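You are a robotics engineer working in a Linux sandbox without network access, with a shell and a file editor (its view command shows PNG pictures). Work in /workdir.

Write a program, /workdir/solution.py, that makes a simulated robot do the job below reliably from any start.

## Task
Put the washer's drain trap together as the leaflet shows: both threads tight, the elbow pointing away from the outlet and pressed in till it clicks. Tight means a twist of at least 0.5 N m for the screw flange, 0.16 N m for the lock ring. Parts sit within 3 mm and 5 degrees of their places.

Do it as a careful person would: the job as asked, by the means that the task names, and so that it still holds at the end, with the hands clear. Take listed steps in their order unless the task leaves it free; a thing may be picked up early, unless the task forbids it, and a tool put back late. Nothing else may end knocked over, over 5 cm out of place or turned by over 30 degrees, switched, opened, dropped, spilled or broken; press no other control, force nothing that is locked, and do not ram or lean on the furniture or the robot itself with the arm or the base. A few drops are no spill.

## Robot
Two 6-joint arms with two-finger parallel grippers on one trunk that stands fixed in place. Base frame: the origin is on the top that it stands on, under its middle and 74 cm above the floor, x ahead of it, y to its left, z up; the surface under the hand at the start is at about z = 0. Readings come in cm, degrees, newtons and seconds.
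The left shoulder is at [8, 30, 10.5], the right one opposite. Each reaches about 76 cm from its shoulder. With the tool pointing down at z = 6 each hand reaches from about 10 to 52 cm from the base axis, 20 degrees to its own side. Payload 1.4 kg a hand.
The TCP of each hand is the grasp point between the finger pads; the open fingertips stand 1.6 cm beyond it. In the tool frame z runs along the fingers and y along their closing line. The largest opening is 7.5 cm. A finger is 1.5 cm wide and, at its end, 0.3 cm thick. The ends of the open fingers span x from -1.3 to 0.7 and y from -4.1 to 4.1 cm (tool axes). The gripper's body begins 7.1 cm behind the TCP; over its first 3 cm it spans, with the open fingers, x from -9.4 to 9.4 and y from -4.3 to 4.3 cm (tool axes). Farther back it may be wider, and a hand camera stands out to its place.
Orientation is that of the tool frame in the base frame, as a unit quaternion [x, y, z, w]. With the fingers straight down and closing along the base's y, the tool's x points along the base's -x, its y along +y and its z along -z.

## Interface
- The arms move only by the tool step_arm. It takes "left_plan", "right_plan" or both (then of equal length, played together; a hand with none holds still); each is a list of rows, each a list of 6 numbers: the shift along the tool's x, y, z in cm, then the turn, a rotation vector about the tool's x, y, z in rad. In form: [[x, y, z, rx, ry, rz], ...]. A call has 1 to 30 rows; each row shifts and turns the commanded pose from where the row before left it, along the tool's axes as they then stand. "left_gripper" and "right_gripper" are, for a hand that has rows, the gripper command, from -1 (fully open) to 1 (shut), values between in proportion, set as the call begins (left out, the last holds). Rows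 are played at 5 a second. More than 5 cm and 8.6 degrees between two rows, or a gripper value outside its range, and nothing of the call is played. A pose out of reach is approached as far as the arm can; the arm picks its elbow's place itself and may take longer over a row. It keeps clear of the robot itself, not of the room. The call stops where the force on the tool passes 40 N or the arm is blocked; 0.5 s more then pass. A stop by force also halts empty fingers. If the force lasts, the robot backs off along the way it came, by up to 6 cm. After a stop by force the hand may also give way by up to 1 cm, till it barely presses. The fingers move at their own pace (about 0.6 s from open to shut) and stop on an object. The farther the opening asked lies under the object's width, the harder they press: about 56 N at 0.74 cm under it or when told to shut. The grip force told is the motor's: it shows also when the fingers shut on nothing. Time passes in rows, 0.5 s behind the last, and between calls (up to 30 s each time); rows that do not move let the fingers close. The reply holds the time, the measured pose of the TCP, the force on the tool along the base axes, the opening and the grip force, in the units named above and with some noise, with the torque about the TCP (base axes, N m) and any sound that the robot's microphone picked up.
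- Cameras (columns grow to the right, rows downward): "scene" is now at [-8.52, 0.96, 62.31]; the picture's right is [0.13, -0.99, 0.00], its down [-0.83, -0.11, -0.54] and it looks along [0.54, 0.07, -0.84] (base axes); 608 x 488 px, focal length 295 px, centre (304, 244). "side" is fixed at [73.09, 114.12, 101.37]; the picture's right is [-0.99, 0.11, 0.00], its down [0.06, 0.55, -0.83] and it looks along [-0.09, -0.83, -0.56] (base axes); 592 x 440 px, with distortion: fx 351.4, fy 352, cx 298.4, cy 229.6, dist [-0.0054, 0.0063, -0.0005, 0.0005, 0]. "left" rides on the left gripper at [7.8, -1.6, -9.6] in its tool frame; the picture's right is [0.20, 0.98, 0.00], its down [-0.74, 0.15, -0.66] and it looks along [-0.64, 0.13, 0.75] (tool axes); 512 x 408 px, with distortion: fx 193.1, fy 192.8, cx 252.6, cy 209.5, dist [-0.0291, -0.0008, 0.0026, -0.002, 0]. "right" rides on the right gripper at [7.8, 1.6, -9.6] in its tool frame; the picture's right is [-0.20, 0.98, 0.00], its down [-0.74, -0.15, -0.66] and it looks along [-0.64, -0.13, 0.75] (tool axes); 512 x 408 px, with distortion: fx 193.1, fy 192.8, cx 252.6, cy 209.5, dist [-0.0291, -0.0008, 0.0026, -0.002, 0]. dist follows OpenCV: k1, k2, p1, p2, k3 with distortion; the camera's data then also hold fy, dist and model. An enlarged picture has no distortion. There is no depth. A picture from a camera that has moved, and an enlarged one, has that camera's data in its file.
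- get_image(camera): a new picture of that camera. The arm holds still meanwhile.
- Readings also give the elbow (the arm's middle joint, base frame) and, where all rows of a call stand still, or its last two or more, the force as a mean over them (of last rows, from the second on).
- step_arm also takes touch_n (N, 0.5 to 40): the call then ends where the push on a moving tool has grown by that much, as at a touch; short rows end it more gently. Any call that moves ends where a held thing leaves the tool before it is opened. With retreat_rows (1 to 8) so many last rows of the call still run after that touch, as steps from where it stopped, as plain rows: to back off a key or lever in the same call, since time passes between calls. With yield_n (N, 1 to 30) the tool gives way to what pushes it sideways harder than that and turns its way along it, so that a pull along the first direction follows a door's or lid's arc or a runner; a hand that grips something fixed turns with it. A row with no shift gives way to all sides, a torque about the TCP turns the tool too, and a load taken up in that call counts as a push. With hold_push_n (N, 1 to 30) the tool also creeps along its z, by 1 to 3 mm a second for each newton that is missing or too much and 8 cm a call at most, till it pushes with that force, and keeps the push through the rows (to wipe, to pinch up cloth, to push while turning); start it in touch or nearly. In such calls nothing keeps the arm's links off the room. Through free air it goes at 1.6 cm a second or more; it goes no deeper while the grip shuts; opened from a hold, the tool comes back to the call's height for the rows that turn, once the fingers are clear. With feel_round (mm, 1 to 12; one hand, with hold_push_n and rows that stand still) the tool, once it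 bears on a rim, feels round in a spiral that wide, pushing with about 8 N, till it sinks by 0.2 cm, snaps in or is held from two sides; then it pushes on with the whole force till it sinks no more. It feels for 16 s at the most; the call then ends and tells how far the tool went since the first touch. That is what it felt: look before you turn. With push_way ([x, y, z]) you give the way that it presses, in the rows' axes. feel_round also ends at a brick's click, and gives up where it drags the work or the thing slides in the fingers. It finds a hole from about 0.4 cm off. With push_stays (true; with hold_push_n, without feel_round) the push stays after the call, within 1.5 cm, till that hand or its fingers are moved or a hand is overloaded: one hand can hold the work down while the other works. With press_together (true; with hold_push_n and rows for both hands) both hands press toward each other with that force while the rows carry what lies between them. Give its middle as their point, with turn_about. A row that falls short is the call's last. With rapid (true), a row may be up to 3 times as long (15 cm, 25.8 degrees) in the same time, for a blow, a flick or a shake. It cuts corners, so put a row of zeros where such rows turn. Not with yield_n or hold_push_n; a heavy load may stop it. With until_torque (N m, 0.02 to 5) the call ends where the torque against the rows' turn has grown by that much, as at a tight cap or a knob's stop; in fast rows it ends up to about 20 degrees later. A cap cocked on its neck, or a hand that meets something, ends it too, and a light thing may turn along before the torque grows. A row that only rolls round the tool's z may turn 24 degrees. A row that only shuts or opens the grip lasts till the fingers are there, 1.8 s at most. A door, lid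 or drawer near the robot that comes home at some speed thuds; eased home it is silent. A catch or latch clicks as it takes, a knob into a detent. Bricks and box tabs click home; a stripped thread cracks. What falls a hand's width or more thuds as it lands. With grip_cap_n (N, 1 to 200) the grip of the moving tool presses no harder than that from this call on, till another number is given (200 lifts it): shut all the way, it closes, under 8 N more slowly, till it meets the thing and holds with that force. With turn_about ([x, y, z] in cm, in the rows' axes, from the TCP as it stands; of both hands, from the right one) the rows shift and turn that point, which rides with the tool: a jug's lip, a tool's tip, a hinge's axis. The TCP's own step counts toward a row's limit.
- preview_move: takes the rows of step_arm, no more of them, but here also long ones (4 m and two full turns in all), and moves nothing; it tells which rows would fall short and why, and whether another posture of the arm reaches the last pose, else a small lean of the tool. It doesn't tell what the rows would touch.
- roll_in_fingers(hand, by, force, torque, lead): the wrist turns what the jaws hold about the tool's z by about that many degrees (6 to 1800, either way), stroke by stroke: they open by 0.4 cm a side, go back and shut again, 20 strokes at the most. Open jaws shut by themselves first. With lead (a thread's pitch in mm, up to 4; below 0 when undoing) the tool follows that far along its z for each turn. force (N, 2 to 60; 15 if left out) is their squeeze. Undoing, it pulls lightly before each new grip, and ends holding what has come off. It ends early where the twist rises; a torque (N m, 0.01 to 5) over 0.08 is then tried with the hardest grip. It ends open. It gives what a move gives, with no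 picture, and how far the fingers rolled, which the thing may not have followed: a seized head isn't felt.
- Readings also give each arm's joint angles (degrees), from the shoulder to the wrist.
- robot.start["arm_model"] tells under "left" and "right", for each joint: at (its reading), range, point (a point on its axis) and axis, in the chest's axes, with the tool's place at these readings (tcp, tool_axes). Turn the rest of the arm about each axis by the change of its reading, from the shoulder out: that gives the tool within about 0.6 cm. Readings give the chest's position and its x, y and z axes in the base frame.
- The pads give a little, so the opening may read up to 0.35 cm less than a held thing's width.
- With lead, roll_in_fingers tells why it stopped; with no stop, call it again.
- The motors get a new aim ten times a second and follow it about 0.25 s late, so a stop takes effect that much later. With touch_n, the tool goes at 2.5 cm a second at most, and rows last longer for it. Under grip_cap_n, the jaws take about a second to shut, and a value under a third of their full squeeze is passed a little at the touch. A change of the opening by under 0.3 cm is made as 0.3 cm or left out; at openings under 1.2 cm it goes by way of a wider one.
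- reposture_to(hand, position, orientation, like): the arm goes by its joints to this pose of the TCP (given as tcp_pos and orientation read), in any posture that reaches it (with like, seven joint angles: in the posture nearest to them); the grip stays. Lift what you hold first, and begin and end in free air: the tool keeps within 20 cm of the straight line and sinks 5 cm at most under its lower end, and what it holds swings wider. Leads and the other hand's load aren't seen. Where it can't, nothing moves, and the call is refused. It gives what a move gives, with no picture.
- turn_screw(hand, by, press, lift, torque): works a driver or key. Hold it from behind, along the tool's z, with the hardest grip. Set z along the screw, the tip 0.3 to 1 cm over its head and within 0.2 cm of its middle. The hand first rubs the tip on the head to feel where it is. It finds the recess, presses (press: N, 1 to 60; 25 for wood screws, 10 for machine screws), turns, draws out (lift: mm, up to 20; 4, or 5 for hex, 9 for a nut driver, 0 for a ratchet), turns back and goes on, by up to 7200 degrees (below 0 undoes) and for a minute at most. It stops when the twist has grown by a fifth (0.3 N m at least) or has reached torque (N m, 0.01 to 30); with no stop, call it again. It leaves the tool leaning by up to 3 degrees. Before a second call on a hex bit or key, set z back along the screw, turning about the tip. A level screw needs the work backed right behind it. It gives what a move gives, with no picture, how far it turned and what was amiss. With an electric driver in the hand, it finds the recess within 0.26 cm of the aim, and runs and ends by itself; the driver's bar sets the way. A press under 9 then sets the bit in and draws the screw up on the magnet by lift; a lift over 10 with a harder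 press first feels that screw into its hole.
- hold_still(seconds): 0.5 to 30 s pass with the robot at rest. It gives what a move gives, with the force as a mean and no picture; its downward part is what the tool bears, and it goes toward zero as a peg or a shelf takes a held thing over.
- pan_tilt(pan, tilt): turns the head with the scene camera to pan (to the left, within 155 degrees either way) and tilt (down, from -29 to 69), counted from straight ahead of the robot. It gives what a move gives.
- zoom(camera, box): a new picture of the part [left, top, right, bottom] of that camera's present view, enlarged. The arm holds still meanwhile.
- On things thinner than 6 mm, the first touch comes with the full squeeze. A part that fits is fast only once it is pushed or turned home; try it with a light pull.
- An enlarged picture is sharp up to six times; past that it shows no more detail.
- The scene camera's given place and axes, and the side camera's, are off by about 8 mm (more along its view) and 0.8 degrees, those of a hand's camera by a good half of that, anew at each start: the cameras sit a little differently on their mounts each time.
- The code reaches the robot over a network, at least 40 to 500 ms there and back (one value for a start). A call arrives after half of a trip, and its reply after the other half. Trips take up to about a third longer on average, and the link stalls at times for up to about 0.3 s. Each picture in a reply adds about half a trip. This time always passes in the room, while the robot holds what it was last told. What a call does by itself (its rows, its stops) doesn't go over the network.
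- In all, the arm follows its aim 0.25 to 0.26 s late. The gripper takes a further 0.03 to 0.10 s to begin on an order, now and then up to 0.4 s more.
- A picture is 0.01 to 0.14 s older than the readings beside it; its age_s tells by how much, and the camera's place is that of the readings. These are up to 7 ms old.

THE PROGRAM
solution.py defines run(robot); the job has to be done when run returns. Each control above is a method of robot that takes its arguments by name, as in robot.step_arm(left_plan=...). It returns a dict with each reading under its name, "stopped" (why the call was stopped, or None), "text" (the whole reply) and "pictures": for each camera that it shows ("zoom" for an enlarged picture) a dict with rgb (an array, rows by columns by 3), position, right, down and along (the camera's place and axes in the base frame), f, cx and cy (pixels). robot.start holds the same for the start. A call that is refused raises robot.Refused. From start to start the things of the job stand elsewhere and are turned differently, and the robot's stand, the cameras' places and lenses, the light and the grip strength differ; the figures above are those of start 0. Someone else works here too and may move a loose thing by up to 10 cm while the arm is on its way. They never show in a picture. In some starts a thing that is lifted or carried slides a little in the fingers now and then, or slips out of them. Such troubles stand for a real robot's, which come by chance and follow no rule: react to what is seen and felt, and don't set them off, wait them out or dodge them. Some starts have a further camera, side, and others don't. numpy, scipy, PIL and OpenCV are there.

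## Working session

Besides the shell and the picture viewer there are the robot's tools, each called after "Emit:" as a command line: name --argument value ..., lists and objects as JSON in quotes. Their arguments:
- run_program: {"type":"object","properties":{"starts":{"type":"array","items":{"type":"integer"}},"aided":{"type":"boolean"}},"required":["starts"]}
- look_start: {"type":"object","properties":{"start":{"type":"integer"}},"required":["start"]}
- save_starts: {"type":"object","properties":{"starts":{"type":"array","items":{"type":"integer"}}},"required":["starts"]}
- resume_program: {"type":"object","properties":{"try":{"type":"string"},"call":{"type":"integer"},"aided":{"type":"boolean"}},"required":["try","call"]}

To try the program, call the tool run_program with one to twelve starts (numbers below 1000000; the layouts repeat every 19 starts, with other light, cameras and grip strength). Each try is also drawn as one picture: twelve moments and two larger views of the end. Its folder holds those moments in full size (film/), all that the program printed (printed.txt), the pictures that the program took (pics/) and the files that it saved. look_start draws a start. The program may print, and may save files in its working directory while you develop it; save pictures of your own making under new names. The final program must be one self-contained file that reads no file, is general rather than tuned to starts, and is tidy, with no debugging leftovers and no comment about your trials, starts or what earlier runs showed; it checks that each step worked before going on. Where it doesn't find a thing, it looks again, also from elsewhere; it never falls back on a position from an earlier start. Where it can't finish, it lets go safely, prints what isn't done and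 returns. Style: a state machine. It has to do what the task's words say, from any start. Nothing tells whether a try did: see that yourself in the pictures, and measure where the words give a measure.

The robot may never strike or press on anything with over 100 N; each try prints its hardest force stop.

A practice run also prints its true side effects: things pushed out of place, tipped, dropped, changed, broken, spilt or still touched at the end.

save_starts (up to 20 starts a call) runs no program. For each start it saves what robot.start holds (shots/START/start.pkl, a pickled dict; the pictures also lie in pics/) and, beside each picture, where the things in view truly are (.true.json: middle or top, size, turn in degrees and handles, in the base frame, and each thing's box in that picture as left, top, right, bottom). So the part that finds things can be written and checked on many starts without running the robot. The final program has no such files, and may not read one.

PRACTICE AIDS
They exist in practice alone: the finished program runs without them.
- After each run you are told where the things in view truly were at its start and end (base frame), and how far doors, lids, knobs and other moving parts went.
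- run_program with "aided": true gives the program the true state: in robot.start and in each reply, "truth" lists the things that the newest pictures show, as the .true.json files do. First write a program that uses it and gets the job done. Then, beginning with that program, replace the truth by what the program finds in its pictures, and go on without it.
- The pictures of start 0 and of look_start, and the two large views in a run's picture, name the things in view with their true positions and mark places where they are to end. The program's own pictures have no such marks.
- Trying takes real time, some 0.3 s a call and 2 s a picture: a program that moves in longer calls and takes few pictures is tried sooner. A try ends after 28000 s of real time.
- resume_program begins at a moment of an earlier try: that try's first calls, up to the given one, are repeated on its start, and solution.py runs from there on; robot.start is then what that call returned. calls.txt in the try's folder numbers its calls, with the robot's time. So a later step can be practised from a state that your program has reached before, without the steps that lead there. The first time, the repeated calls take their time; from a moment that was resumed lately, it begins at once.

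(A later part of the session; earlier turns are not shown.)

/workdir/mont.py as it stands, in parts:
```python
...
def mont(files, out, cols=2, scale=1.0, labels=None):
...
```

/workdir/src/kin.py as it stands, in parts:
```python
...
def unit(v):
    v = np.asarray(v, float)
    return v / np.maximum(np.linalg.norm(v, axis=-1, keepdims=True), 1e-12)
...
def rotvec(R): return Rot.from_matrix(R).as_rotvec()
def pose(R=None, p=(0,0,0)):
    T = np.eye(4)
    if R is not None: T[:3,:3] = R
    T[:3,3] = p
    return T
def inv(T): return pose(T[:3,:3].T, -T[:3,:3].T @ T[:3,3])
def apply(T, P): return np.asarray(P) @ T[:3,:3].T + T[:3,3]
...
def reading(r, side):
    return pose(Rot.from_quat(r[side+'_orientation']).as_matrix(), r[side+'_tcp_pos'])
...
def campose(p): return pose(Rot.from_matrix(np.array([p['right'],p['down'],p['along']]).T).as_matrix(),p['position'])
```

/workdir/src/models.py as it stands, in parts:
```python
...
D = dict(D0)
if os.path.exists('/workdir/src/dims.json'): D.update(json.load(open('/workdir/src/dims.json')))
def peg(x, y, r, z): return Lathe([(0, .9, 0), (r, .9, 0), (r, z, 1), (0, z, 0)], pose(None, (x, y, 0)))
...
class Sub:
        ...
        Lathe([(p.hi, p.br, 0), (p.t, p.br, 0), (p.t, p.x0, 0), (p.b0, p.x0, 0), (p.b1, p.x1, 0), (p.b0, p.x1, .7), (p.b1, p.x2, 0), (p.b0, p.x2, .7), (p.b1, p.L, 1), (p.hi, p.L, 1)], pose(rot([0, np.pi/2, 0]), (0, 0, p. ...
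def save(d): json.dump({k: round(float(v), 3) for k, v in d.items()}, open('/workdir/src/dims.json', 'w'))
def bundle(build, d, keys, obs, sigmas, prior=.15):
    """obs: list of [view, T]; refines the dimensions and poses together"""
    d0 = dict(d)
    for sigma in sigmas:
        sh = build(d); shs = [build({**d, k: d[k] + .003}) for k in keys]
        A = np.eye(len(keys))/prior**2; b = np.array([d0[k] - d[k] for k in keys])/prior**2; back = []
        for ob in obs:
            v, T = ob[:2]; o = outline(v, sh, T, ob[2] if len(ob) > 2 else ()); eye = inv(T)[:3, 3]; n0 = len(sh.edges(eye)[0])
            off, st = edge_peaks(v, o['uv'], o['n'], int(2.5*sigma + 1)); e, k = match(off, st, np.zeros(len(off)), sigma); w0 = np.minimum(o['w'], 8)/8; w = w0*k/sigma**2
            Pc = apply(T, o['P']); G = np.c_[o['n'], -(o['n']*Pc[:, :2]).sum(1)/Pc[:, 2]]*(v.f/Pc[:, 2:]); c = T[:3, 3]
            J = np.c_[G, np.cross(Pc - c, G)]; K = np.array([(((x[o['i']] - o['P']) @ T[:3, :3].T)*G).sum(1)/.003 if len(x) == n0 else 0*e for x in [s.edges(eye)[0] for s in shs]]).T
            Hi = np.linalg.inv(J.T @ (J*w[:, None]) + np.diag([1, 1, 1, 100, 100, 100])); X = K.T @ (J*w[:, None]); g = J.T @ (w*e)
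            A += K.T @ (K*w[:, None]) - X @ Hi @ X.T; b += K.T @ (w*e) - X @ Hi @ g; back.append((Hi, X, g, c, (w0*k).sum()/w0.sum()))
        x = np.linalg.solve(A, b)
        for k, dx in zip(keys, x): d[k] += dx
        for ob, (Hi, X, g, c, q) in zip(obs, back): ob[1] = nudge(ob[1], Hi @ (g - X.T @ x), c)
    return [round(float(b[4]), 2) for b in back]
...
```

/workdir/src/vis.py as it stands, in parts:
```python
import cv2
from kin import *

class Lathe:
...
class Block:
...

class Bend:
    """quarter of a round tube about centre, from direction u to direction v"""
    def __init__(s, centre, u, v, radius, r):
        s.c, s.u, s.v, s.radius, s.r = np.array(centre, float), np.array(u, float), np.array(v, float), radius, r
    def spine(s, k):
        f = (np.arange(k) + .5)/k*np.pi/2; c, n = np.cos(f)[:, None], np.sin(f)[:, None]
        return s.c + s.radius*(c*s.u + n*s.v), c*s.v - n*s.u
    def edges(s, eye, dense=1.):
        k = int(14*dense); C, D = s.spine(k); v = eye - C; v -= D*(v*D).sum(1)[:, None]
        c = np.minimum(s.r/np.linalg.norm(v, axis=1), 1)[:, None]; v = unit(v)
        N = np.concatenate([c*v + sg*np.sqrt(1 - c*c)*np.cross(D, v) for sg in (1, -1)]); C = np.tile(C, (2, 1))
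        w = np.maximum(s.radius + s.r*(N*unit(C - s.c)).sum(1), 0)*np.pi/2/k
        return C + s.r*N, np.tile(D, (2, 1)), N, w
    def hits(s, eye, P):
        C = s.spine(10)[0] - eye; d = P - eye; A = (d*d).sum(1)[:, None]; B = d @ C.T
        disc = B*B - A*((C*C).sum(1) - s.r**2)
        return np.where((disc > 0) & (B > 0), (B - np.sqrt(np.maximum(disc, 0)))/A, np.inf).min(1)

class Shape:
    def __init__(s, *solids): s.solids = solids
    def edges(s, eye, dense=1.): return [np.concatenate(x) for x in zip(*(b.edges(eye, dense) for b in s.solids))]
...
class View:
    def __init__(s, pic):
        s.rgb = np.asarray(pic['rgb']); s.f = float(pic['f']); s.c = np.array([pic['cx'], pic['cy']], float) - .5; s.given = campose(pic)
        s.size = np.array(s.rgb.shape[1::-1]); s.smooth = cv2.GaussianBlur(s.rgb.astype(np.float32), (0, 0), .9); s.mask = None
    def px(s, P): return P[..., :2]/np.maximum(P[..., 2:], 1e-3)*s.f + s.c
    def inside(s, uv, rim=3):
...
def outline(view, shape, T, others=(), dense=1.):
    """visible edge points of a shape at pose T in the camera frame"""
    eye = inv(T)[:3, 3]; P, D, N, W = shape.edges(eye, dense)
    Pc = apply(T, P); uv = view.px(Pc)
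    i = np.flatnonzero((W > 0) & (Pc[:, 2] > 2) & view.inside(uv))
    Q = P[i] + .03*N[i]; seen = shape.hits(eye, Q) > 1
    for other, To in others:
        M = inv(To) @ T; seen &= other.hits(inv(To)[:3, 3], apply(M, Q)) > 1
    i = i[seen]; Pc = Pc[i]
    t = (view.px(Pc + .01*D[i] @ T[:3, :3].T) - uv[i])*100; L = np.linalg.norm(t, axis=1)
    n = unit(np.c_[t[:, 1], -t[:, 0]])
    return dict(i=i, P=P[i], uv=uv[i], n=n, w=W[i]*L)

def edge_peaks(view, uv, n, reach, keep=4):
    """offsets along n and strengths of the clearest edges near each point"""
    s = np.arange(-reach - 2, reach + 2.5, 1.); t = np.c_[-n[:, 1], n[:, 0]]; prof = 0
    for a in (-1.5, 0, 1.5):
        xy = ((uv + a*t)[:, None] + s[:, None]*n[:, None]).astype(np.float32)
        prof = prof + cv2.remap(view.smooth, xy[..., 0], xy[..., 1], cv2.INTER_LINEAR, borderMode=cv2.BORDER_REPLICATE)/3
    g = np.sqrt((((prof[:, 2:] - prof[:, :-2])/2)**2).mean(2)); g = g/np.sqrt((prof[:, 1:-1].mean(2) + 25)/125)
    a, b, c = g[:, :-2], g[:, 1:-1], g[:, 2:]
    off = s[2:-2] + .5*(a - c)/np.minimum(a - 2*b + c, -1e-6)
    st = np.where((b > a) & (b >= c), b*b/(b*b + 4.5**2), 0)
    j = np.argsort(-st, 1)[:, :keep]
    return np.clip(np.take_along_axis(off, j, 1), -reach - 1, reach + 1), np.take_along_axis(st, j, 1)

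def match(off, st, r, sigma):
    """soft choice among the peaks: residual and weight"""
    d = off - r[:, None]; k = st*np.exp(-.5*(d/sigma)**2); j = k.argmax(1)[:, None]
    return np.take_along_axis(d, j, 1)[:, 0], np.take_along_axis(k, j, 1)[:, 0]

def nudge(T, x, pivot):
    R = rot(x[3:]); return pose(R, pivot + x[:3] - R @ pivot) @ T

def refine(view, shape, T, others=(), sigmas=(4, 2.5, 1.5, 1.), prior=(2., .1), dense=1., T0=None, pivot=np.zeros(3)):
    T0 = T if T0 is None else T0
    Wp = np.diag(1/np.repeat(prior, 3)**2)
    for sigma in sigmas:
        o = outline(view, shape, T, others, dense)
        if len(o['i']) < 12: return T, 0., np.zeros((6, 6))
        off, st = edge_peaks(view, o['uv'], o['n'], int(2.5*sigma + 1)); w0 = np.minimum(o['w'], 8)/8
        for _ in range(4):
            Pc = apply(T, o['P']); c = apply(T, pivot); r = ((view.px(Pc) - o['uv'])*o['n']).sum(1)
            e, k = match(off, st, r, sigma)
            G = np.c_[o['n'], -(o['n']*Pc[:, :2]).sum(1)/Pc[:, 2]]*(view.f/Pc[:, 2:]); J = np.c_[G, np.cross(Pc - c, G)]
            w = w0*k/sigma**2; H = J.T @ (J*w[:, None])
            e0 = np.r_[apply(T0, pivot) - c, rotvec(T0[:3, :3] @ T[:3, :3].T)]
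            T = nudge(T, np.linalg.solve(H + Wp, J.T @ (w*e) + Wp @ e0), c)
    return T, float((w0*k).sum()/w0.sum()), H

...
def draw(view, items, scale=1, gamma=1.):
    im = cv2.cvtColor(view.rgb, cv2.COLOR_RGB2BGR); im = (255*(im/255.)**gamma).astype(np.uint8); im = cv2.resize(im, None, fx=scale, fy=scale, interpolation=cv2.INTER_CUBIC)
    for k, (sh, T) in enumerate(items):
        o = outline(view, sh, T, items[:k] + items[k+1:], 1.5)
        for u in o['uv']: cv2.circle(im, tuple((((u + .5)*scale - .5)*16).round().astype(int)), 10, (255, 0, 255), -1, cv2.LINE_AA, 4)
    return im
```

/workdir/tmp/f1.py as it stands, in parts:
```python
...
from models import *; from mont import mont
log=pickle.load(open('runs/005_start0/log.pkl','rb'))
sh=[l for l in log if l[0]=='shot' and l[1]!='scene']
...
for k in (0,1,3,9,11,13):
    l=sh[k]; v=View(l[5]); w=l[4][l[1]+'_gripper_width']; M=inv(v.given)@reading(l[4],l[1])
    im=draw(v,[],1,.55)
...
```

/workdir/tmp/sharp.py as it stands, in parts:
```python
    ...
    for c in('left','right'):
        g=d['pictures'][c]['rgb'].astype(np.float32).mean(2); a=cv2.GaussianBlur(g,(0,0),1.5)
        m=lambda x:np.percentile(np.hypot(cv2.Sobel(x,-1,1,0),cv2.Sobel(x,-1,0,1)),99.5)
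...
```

View /workdir/tmp/a.png

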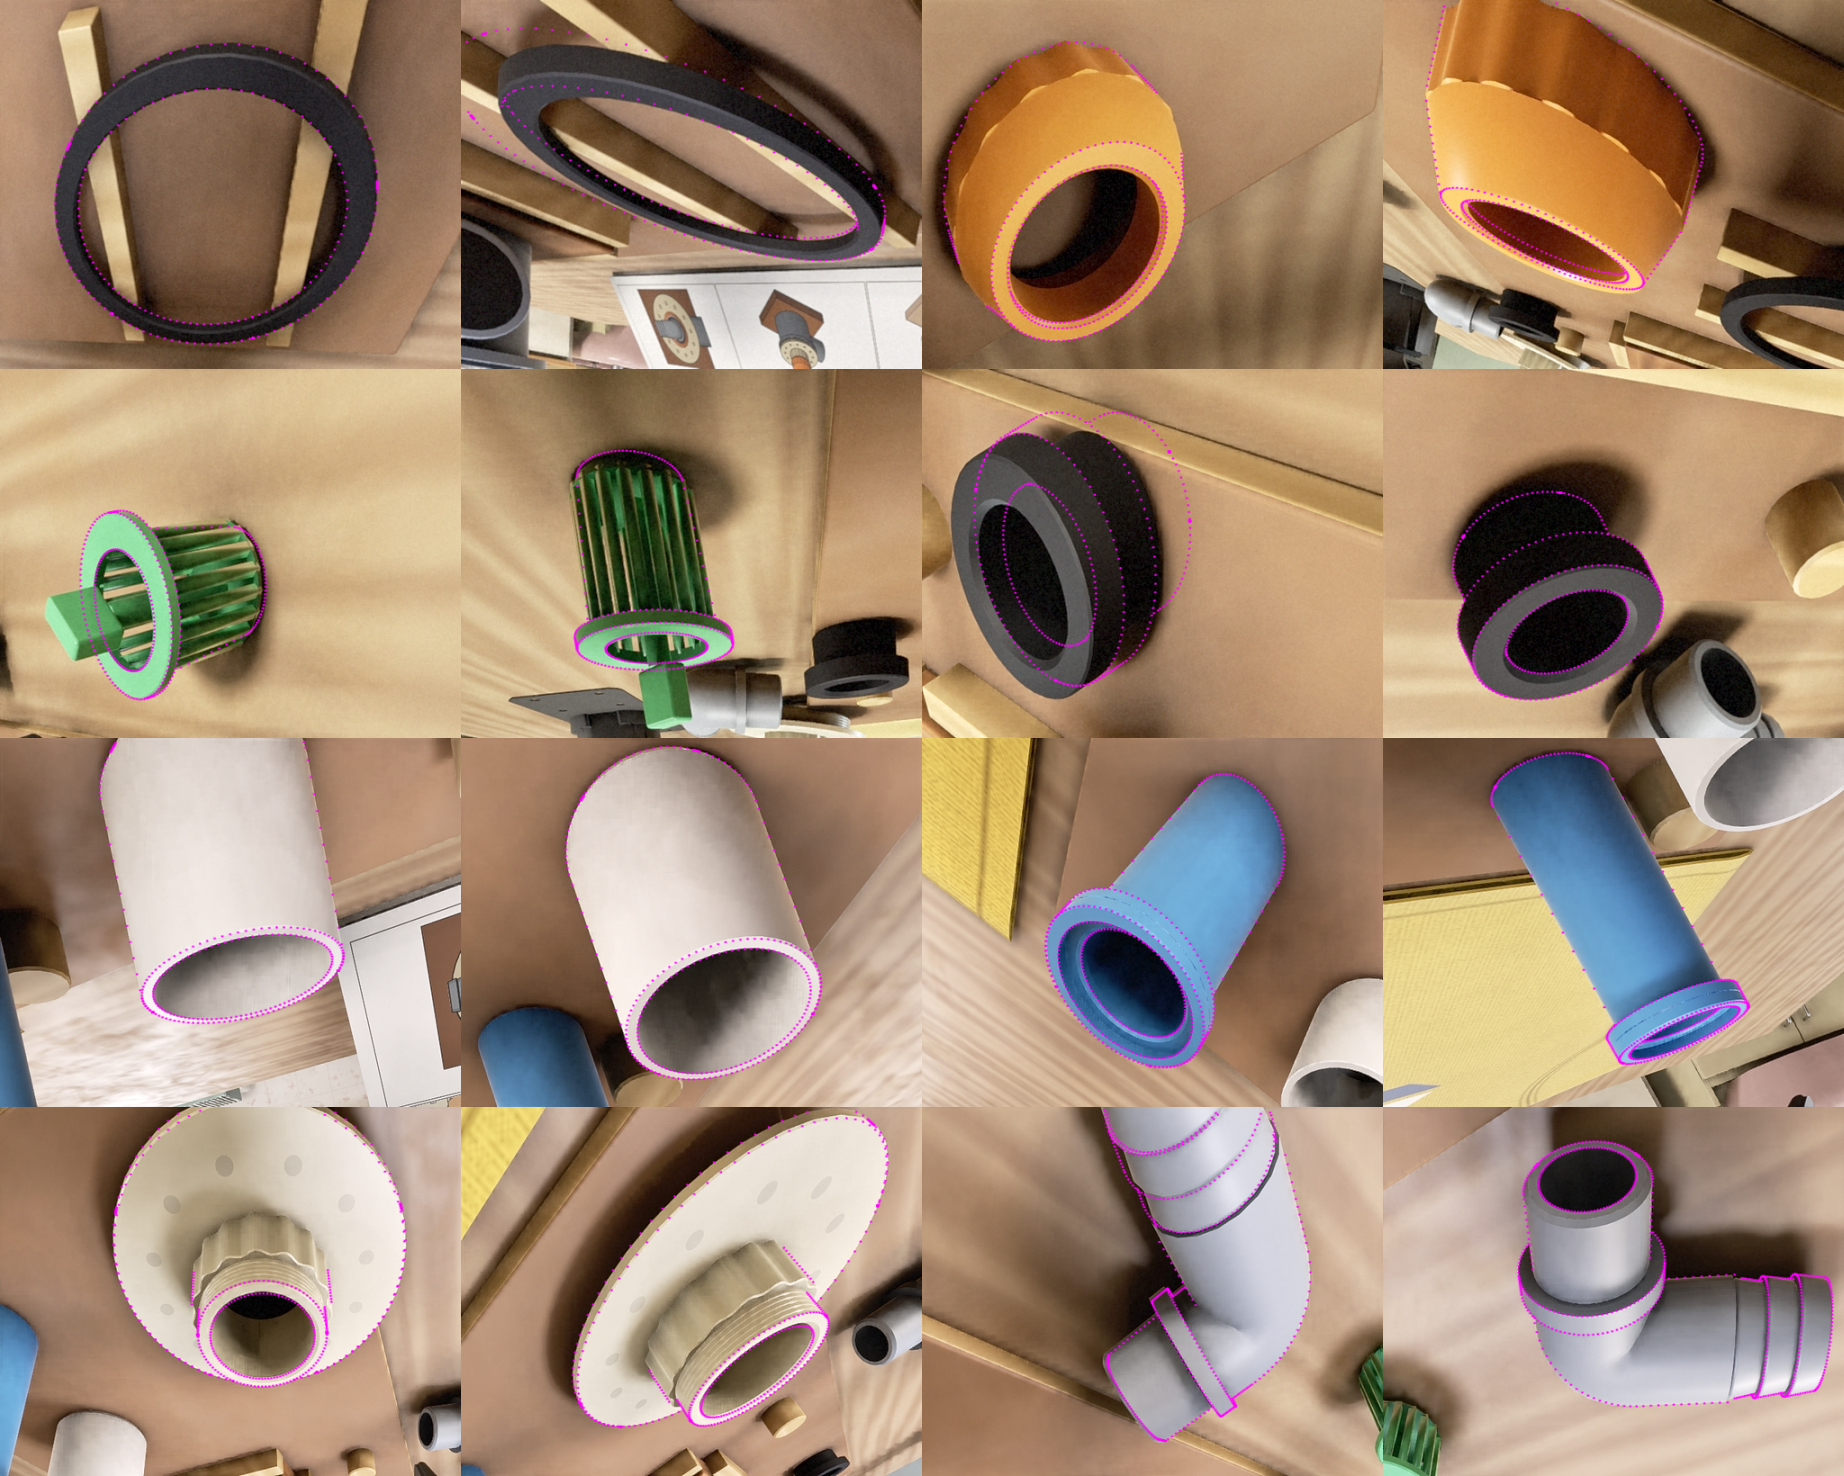

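```bash
cd /workdir; python3 - <<'EOF'
s=open('src/vis.py').read()
s=s.replace("import cv2\n","import cv2\nfrom scipy.spatial import ConvexHull\n")
s=s.replace("class Bend:","""class Hull:
    def __init__(s, corners, lines=()):
        s.v = np.array(corners, float); s.lines = np.array(lines, int).reshape(-1, 2); s.planes = ConvexHull(s.v).equations
    def edges(s, eye, dense=1.):
        k = int(14*dense); t = (np.arange(k) + .5)/k; a, b = s.v[s.lines[:, 0]], s.v[s.lines[:, 1]]
        P = (a[:, None] + t[:, None]*(b - a)[:, None]).reshape(-1, 3); D = np.repeat(unit(b - a), k, 0)
        N = unit((P @ s.planes[:, :3].T + s.planes[:, 3] > -.02) @ s.planes[:, :3])
        return P, D, N, np.repeat(np.linalg.norm(b - a, axis=1)/k, k)
    def hits(s, eye, P):
        n = s.planes[:, :3]; h = n @ eye + s.planes[:, 3]; d = (P - eye) @ n.T; t = -h/np.where(np.abs(d) < 1e-9, 1e-9, d)
        near, far = np.where(d < 0, t, -np.inf).max(1), np.where(d >= 0, t, np.inf).min(1)
        return np.where((near < far) & (near > 0), near, np.inf)

class Bend:""")
s=s.replace("def __init__(s, *solids): s.solids = solids","def __init__(s, *solids, tint=None, rim_only=False): s.solids = solids; s.tint = tint; s.rim_only = rim_only")
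s=s.replace("""    return dict(i=i, P=P[i], uv=uv[i], n=n, w=W[i]*L)
""","""    side = np.zeros(len(i))
    if shape.tint or shape.rim_only:
        step = np.c_[n, np.zeros(len(n))] @ T[:3, :3]*.06
        side = np.isfinite(shape.hits(eye, P[i] - step))*1. - np.isfinite(shape.hits(eye, P[i] + step))
        n = n*np.where(side < 0, -1, 1)[:, None]
    rim = side != 0; k = rim if shape.rim_only else np.ones(len(i), bool)
    return dict(i=i[k], P=P[i][k], uv=uv[i][k], n=n[k], w=(W[i]*L)[k], rim=rim[k])
""")
s=s.replace("def edge_peaks(view, uv, n, reach, keep=4):","def edge_peaks(view, uv, n, reach, tint=None, rim=None, keep=4):")
s=s.replace("""    j = np.argsort(-st, 1)[:, :keep]
""","""    if tint:
        xy = (uv[:, None] + np.arange(-reach - 3, reach + 3.5)[:, None]*n[:, None]).astype(np.float32)
        p = cv2.remap(view.likeness(tint), xy[..., 0], xy[..., 1], cv2.INTER_LINEAR, borderMode=cv2.BORDER_REPLICATE); a, b = p[:, :-6], p[:, 6:]
        st = st*np.where(rim[:, None], (.3 + .7*a)*(1 - .4*b), .3 + .7*np.maximum(a, b))
    j = np.argsort(-st, 1)[:, :keep]
""")
s=s.replace("int(2.5*sigma + 1)); w0","int(2.5*sigma + 1), shape.tint, o['rim']); w0")
s=s.replace("s.mask = None\n","""s.mask = None; s.known = {}; s.cast = np.zeros(2)
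    def chroma(s):
        L = np.log(s.smooth + 12)
        return L[..., 0] - L[..., 1] - s.cast[0], L[..., 2] - L[..., 1] - s.cast[1], s.smooth.mean(2)
""")
open('src/vis.py','w').write(s)
s=open('src/models.py').read()
s=s.replace("int(2.5*sigma + 1)); e, k","int(2.5*sigma + 1), sh.tint, o['rim']); e, k")
s=s.replace("def save(d)","""for k, v in dict(ax=.7, az=1.55, at=.22, ai=0., bx=-.35, kx=.7, ky=.6, kz=-.6, mx=.7, my=1.95, mz=-4.7, cx=-5.5, cy=.1, ex=.7, ey=.1).items(): D.setdefault('f.' + k, v)
def fingers(d, w, grow=0.):
    p = Sub(d, 'f'); S = []; kb = p.bx + (p.cx - p.bx)*(p.az - p.kz)/(p.az + 3.8)
    for g in (1, -1):
        f = lambda V: (np.array(V) + [0, w/2, 0])*[1, g, 1]
        ki = p.ey*(p.az - p.kz)/(p.az + 5.7)
        S.append(Hull(f([(p.ax, p.ai, p.az), (p.ax, p.at, p.az), (p.bx, p.ai, p.az), (p.bx, p.at, p.az), (p.kx, p.ky, p.kz), (p.kx, ki, p.kz), (kb, p.ky, p.kz), (kb, p.cy*.4, p.kz)]), [(0, 1), (0, 2), (1, 4), (0, 5), (2, 7), (1, 3)]))
        S.append(Hull(f([(p.kx, p.ky, p.kz), (p.kx, ki, p.kz), (kb, p.ky, p.kz), (kb, p.cy*.4, p.kz), (p.mx, p.my, p.mz), (p.ex, p.ey, p.mz), (p.cx, p.cy, -3.8), (p.cx, p.my, p.mz), (p.mx, p.my + .1, -7.1), (p.ex, p.ey, -7.1), (-6.5, p.my, -7.1), (-6.5, p.ey, -7.1)]), [(0, 4), (1, 5), (3, 6)]))
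    return Shape(*S, Block((-9.4, -w/2 - 2, -8.4), (-.6, w/2 + 2, -5.5), 0), Block((-9.4, -4.6, -8.4), (1., 4.6, -6.9), 0), Block((-7.4, -3, -20), (-1.4, 3, -8), 0), rim_only=True)
CAMS = {'left': pose(np.array([[.2016, -.7392, -.6426], [.9795, .1522, .1322], [0, -.6561, .7547]]), [7.8, -1.6, -9.62]), 'right': pose(np.array([[-.2016, -.7392, -.6426], [.9795, -.1522, -.1322], [0, -.6561, .7547]]), [7.8, 1.6, -9.62])}
def save(d)""")
open('src/models.py','w').write(s)
EOF
cat > tmp/f2.py <<'EOF'
import sys,pickle,glob,time; sys.path[:0]=['/workdir/src','/workdir']
from models import *; from mont import mont
np.set_printoptions(suppress=True,linewidth=200,precision=3)
G=[]
for f in ['005_start0','007_start10','007_start13','007_start8']:
    log=pickle.load(open(f'runs/{f}/log.pkl','rb')); sh=[l for l in log if l[0]=='shot' and l[1]!='scene' and len(l)==7]
    for side in('left','right'):
        st=log[0][1]; M=inv(reading(st,side))@campose(st['pictures'][side])
        if f[2]=='5': print(M[:3])
        G.append([side,[(View(l[5]),l[4][side+'_gripper_width']) for l in sh if l[1]==side and l[4][side+'_gripper_width']>.5 and l[5]['f']>350],inv(CAMS[side])])
keys=[k for k in D if k.startswith('f.') and k not in('f.ai',)]; d=D; d0=dict(D)
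for sigma in (10,8,6,4,4,3,3,2,2,1.5,1.5,1,1):
    A=np.eye(len(keys))/.15**2; b=np.array([d0[k]-d[k] for k in keys])/.15**2; back=[]
    for g in G:
        side,vs,T=g; Wp=np.diag(1/np.repeat([.3,.005],3)**2); T0=inv(CAMS[side]); H=Wp.copy(); gg=Wp@np.r_[apply(T0@inv(T),[0,0,0]),rotvec(T0[:3,:3]@T[:3,:3].T)]; X=0; q=[]
        for v,w in vs:
            sh=fingers(d,w); o=outline(v,sh,T); eye=inv(T)[:3,3]
            off,st=edge_peaks(v,o['uv'],o['n'],int(2.5*sigma+1)); e,k=match(off,st,np.zeros(len(off)),sigma); w0=np.minimum(o['w'],8)/8; ww=w0*k/sigma**2*.3
            Pc=apply(T,o['P']); Gr=np.c_[o['n'],-(o['n']*Pc[:,:2]).sum(1)/Pc[:,2]]*(v.f/Pc[:,2:]); J=np.c_[Gr,np.cross(Pc,Gr)]
            K=np.array([(((fingers({**d,k:d[k]+.003},w).edges(eye)[0][o['i']]-o['P'])@T[:3,:3].T)*Gr).sum(1)/.003 for k in keys]).T
            H+=J.T@(J*ww[:,None]); gg+=J.T@(ww*e); X=X+K.T@(J*ww[:,None]); A+=K.T@(K*ww[:,None]); b+=K.T@(ww*e); q.append((w0*k).sum()/w0.sum())
        Hi=np.linalg.inv(H); A-=X@Hi@X.T; b-=X@Hi@gg; back.append((Hi,X,gg,np.array(q)))
    x=np.linalg.solve(A,b)
    for k,dx in zip(keys,x): d[k]+=dx
    for g,(Hi,X,gg,q) in zip(G,back): g[2]=nudge(g[2],Hi@(gg-X.T@x),np.zeros(3))
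print({k:round(float(d[k]),2) for k in keys})
for g,bk in zip(G,back): print(g[0],bk[3].round(2),inv(g[2])[:3,3]-CAMS[g[0]][:3,3],np.degrees(rotvec((CAMS[g[0]]@g[2])[:3,:3])))
mont([draw(v,[(fingers(d,w),g[2])],1,.7) for g in G[4:6] for v,w in g[1]],'tmp/a.png',4,.9); save(d)
EOF
python3 tmp/f2.py
```

```text
[[ 0.204 -0.739 -0.642  7.86 ]
 [ 0.979  0.155  0.132 -1.711]
 [ 0.002 -0.656  0.755 -9.605]]
[[-0.203 -0.739 -0.643  7.814]
 [ 0.979 -0.153 -0.134  1.591]
 [ 0.001 -0.656  0.755 -9.682]]
{'f.ax': 0.68, 'f.az': 1.57, 'f.at': 0.28, 'f.bx': -0.55, 'f.kx': 0.67, 'f.ky': 0.76, 'f.kz': -1.08, 'f.mx': 0.69, 'f.my': 2.19, 'f.mz': -4.57, 'f.cx': -5.29, 'f.cy': 0.24, 'f.ex': 0.58, 'f.ey': 0.21}
left [0.91 0.88 0.87 0.83] [ 0.586 -0.156 -0.61 ] [-0.676 -0.249  0.068]
right [0.85 0.9  0.87 0.86] [ 0.15   0.079 -0.298] [-0.104  0.044 -0.05 ]
left [0.85 0.87] [-0.16  -0.381  0.396] [ 0.124  0.219 -0.366]
right [0.9 0.9] [ 0.098 -0.646  0.388] [ 0.047 -0.061  0.353]
left [0.83 0.92] [0.067 0.476 0.031] [ 0.202 -0.31  -0.235]
right [0.89 0.86] [ 0.08  -0.262  0.486] [ 0.068 -0.041  0.293]
left [0.91 0.91] [0.361 0.292 0.113] [-0.088  0.116  0.214]
right [0.89 0.92] [-0.451  0.007  0.95 ] [-0.027 -0.11   0.134]
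```

```bash
cd /workdir; ls; ls src tmp runs; wc -l src/*.py
```

```text
mont.py
pics
runs
shots
solution.py
src
start0
tmp
runs:
001_start0
003_start0
004_start0
004_start11
004_start4
005_start0
006_start0
007_start10
007_start13
007_start8

src:
__pycache__
dims.json
kin.py
models.py
plan.py
vis.py

tmp:
D.pkl
a.png
b.png
bp.py
c1.py
c2.py
c3.py
d1.py
f1.py
f2.py
g.py
l.py
s1.py
sharp.py
st.pkl
t.py
   84 src/kin.py
   80 src/models.py
   66 src/plan.py
  193 src/vis.py
  423 total
```

```bash
cd /workdir; cat src/kin.py src/plan.py
```

```text
import numpy as np
from scipy.spatial.transform import Rotation as Rot

def unit(v):
    v = np.asarray(v, float)
    return v / np.maximum(np.linalg.norm(v, axis=-1, keepdims=True), 1e-12)
def rot(v): return Rot.from_rotvec(v).as_matrix()
def rotvec(R): return Rot.from_matrix(R).as_rotvec()
def pose(R=None, p=(0,0,0)):
    T = np.eye(4)
    if R is not None: T[:3,:3] = R
    T[:3,3] = p
    return T
def inv(T): return pose(T[:3,:3].T, -T[:3,:3].T @ T[:3,3])
def apply(T, P): return np.asarray(P) @ T[:3,:3].T + T[:3,3]
def tool_R(azimuth, pitch, roll=0., side=0.):
    """deg. pitch>0: fingers lean outward along azimuth"""
    D = np.diag([-1.,1,-1])
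    return rot([0,0,np.radians(azimuth)]) @ rot([0,-np.radians(pitch),0]) @ rot([np.radians(side),0,0]) @ D @ rot([0,0,np.radians(roll)])

class Kin:
    def __init__(s, start, side):
        m = start['arm_model'][side]; k=[0,1,3,4,5,6]
        C = pose(np.array(start['chest axes']).T, start['chest position'])
        s.at = np.radians(m['at'])[k]; s.lim = np.radians(m['range'])[k]
        s.pt = apply(C, np.array(m['point'])[k]); s.ax = unit(np.array(m['axis'])[k] @ C[:3,:3].T)
        s.T0 = C @ pose(Rot.from_matrix(np.array(m['tool_axes']).T).as_matrix(), m['tcp'])
    def chain(s, q):
        G = np.eye(4); pts=[]; axs=[]
        for i in range(6):
            pts.append(apply(G, s.pt[i])); axs.append(G[:3,:3] @ s.ax[i])
            R = rot(s.ax[i]*(q[i]-s.at[i])); G = G @ pose(R, s.pt[i]-R@s.pt[i])
        return G @ s.T0, np.array(pts), np.array(axs)
    def fk(s, q): return s.chain(q)[0]
    def jac(s,q):
        T,p,a = s.chain(q)
        return T, np.vstack([np.cross(a, T[:3,3]-p).T, a.T])
    def ik(s, T, q0=None):
        q = (s.at if q0 is None else q0).copy()
        for _ in range(60):
            F,J = s.jac(q)
            e = np.r_[T[:3,3]-F[:3,3], rotvec(T[:3,:3]@F[:3,:3].T)]
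            if np.abs(e).max()<1e-5: break
            d = np.linalg.solve(J.T@J+1e-4*np.eye(6), J.T@e)
            q = q + d*min(1,0.3/np.abs(d).max())
        return q, np.abs(e).max()<1e-3 and (q>s.lim[:,0]).all() and (q<s.lim[:,1]).all()

def reading(r, side):
    return pose(Rot.from_quat(r[side+'_orientation']).as_matrix(), r[side+'_tcp_pos'])
def joints(r, side): return np.radians(r[side+'_joint angles'])[[0,1,3,4,5,6]]
def row(A,B):
    D = inv(A)@B
    return [float(v) for v in np.r_[D[:3,3], rotvec(D[:3,:3])]]

class Arm:
    def __init__(s, robot, side, log):
        s.robot=robot; s.side=side; s.k=Kin(robot.start,side); s.r=robot.start; s.cmd=reading(s.r,side); s.qc=s.k.ik(s.cmd,joints(s.r,side))[0]; s.log=log
    def play(s, Ts, **kw):
        for i in range(0,len(Ts),30):
            rows=[]
            for T in Ts[i:i+30]: rows.append(row(s.cmd,T)); s.cmd=T
            s.r=s.robot.step_arm(**{s.side+'_plan':rows}, **kw)
            s.qc=s.k.ik(s.cmd,s.qc)[0]
            s.log.append(('move',s.side,s.cmd.copy(),s.qc.copy(),{k:v for k,v in s.r.items() if k not in('truth','pictures')}))
            if s.r['stopped'] or 'reach' in s.r['text']: print('!!',s.r['stopped'],[l for l in s.r['text'].split('\n') if 'reach' in l])
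        return s.r
    def goq(s,q,step=3.,**kw):
        q0=s.qc; n=1
        while True:
            Ts=[s.k.fk(q0+(q-q0)*t) for t in np.linspace(0,1,n+1)]
            rows=np.array([row(a,b) for a,b in zip(Ts,Ts[1:])])
            if np.linalg.norm(rows[:,:3],axis=1).max()<step and np.linalg.norm(rows[:,3:],axis=1).max()<0.14: break
            n+=1
        return s.play(Ts[1:],**kw)
    def go(s,T,**kw):
        q,ok=s.k.ik(T,s.qc)
        if not ok: print('unreachable',np.degrees(q).round()); return None
        return s.goq(q,**kw)
    def shot(s,box=(20,0,492,380),cam=None):
        r=s.robot.zoom(camera=cam or s.side,box=list(box)); p=r['pictures']['zoom']
        s.log.append(('shot',cam or s.side,s.side,s.qc.copy(),{k:v for k,v in s.r.items() if k not in('truth','pictures')},p,r.get('truth')))
        return p
CAM={'left':pose(np.array([[.2,.98,0],[-.74,.15,-.66],[-.64,.13,.75]]).T,[7.8,-1.6,-9.6]),'right':pose(np.array([[-.2,.98,0],[-.74,-.15,-.66],[-.64,-.13,.75]]).T,[7.8,1.6,-9.6])}
def campose(p): return pose(Rot.from_matrix(np.array([p['right'],p['down'],p['along']]).T).as_matrix(),p['position'])
from kin import *
def turn(axis, a):
    a = np.asarray(a, float); R = np.zeros(a.shape + (3, 3)); i, j = (axis + 1) % 3, (axis + 2) % 3
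    R[..., axis, axis] = 1; R[..., i, i] = R[..., j, j] = np.cos(a); R[..., j, i] = np.sin(a); R[..., i, j] = -np.sin(a)
    return R
def poses(R, p):
    T = np.zeros(np.broadcast_shapes(R.shape[:-2], np.shape(p)[:-1]) + (4, 4)); T[..., :3, :3] = R; T[..., :3, 3] = p; T[..., 3, 3] = 1
    return T
class Chain:
    """q = heading, upper arm from upright, elbow, wrist pitch, wrist side, roll"""
    def __init__(s, start, side):
        m = start['arm_model'][side]; k = [0, 1, 3, 4, 5, 6]
        C = pose(np.array(start['chest axes']).T, start['chest position'])
        pt = apply(C, np.array(m['point'])[k]); ax = unit(np.array(m['axis'])[k] @ C[:3, :3].T)
        T = C @ pose(Rot.from_matrix(np.array(m['tool_axes']).T).as_matrix(), m['tcp'])
        W = pt[5] + ax[5]*((pt[4] - pt[5]) @ ax[5]); s.wrist = apply(inv(T), W)
        s.base = np.r_[pt[0, :2], pt[1, 2]]; s.L0 = np.linalg.norm(pt[1, :2] - pt[0, :2])
        s.L = np.linalg.norm([pt[2] - pt[1], pt[3] - pt[2], W - pt[3]], axis=1)
        q = s.ik(T); sign = np.sign((s.frames(q)[2]*ax).sum(1))
        s.sign, s.zero = sign, q - sign*np.radians(m['at'])[k]
        s.lim = np.sort(s.zero[:, None] + sign[:, None]*np.radians(m['range'])[k], 1)
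    def frames(s, q):
        q = np.asarray(q); H = turn(2, q[..., 0]); a = np.cumsum(q[..., 1:4], -1); out = H[..., 0]
        links = s.L[:, None]*(np.sin(a)[..., None]*out[..., None, :] + np.cos(a)[..., None]*np.array([0, 0, 1.]))
        S = (s.base + s.L0*out)[..., None, :]; P = S + np.cumsum(links, -2)
        R4 = H @ turn(1, a[..., 2]); R = R4 @ turn(0, q[..., 4]) @ turn(2, q[..., 5])
        pts = np.concatenate([np.broadcast_to(s.base, S.shape), S, P, P[..., 2:, :]], -2)
        return poses(R, P[..., 2, :] - R @ s.wrist), pts, np.stack([H[..., 2], H[..., 1], H[..., 1], H[..., 1], R4[..., 0], R[..., 2]], -2)
    def fk(s, q): return s.frames(q)[0]
    def jac(s, q):
        T, p, a = s.frames(q)
        return np.vstack([np.cross(a, T[:3, 3] - p).T, a.T])
    def ik(s, T):
        R = T[..., :3, :3]; W = T[..., :3, 3] + R @ s.wrist - s.base
        h = np.arctan2(W[..., 1], W[..., 0]); M = turn(2, -h) @ R
        pitch = np.arctan2(M[..., 0, 2], M[..., 2, 2]); pitch = (pitch + 1.) % (2*np.pi) - 1.
        r = np.hypot(W[..., 0], W[..., 1]) - s.L0 - s.L[2]*np.sin(pitch); z = W[..., 2] - s.L[2]*np.cos(pitch)
        c = (r*r + z*z - s.L[0]**2 - s.L[1]**2)/(2*s.L[0]*s.L[1]); e = np.arccos(np.where(np.abs(c) < 1, c, np.nan))
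        u = np.arctan2(r, z) - np.arctan2(s.L[1]*np.sin(e), s.L[0] + s.L[1]*np.cos(e))
        return np.stack([h, u, e, pitch - u - e, np.arcsin(np.clip(-M[..., 1, 2], -1, 1)), np.arctan2(M[..., 1, 0], M[..., 1, 1])], -1)
    def margin(s, q):
        return np.nan_to_num(np.minimum(q - s.lim[:, 0], s.lim[:, 1] - q).min(-1), nan=-9.)

def hand_balls(side, width):
    """balls (x, y, z, r) in the tool frame that cover the hand"""
    B = []
    for z, t in ((1.45, .3), (.7, .4), (-.1, .55), (-1., .8), (-2., 1.15), (-3.2, 1.55), (-4.7, 2.0)):
        x1 = -.35 - .95*(1.6 - z) + t/2
        for x in np.linspace(.7 - t/2, x1, 2 + int((.7 - x1)/(t + .6))):
            B += [(x, g*(width + t)/2, z, t/2 + .02) for g in (1, -1)]
    for x in np.linspace(-.4, -8.4, 5):
        B += [(x, g*(width/2 + 1.1), -6.3, 1.25) for g in (1, -1)] + [(x, y, -7.6, 1.2) for y in (-3.3, 0, 3.3)]
    B += [(-4.4, 0, z, 3.3) for z in (-10.5, -13.5, -16.5)] + [(-8.3, 0, -9.5, 2.)]
    y = -1.75 if side == 'left' else 1.75
    B += [(8.5, y, -10.4, 1.9), (5.5, y*.8, -11.2, .9), (3, y*.6, -11.8, .9), (.5, y*.3, -12.4, .9)]
    return np.array(B)
def arm_balls(chain, q, hand):
    T, p, a = chain.frames(q)
    C = [np.einsum('...ij,kj->...ki', T[..., :3, :3], hand[:, :3]) + T[..., None, :3, 3]]; r = [hand[:, 3]]
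    t = np.array([.15, .3, .45, .6, .75, .9, 1.])[:, None]
    C += [p[..., 2:3, :] + t*(p[..., 3:4, :] - p[..., 2:3, :]), p[..., 1:2, :] + t*(p[..., 2:3, :] - p[..., 1:2, :]), p[..., 4:5, :] + np.array([[-4.], [-6.5]])*a[..., 4:5, :]]
    r += [np.full(14, 4.6), [3.8, 3.8]]
    return np.concatenate(C, -2), np.concatenate(r)
def gap_cyl(P, T, r, z0, z1):
    Q = (P - T[:3, 3]) @ T[:3, :3]; a = np.hypot(Q[..., 0], Q[..., 1]) - r; b = np.abs(Q[..., 2] - (z0 + z1)/2) - (z1 - z0)/2
    return np.hypot(np.maximum(a, 0), np.maximum(b, 0)) + np.minimum(np.maximum(a, b), 0)
```

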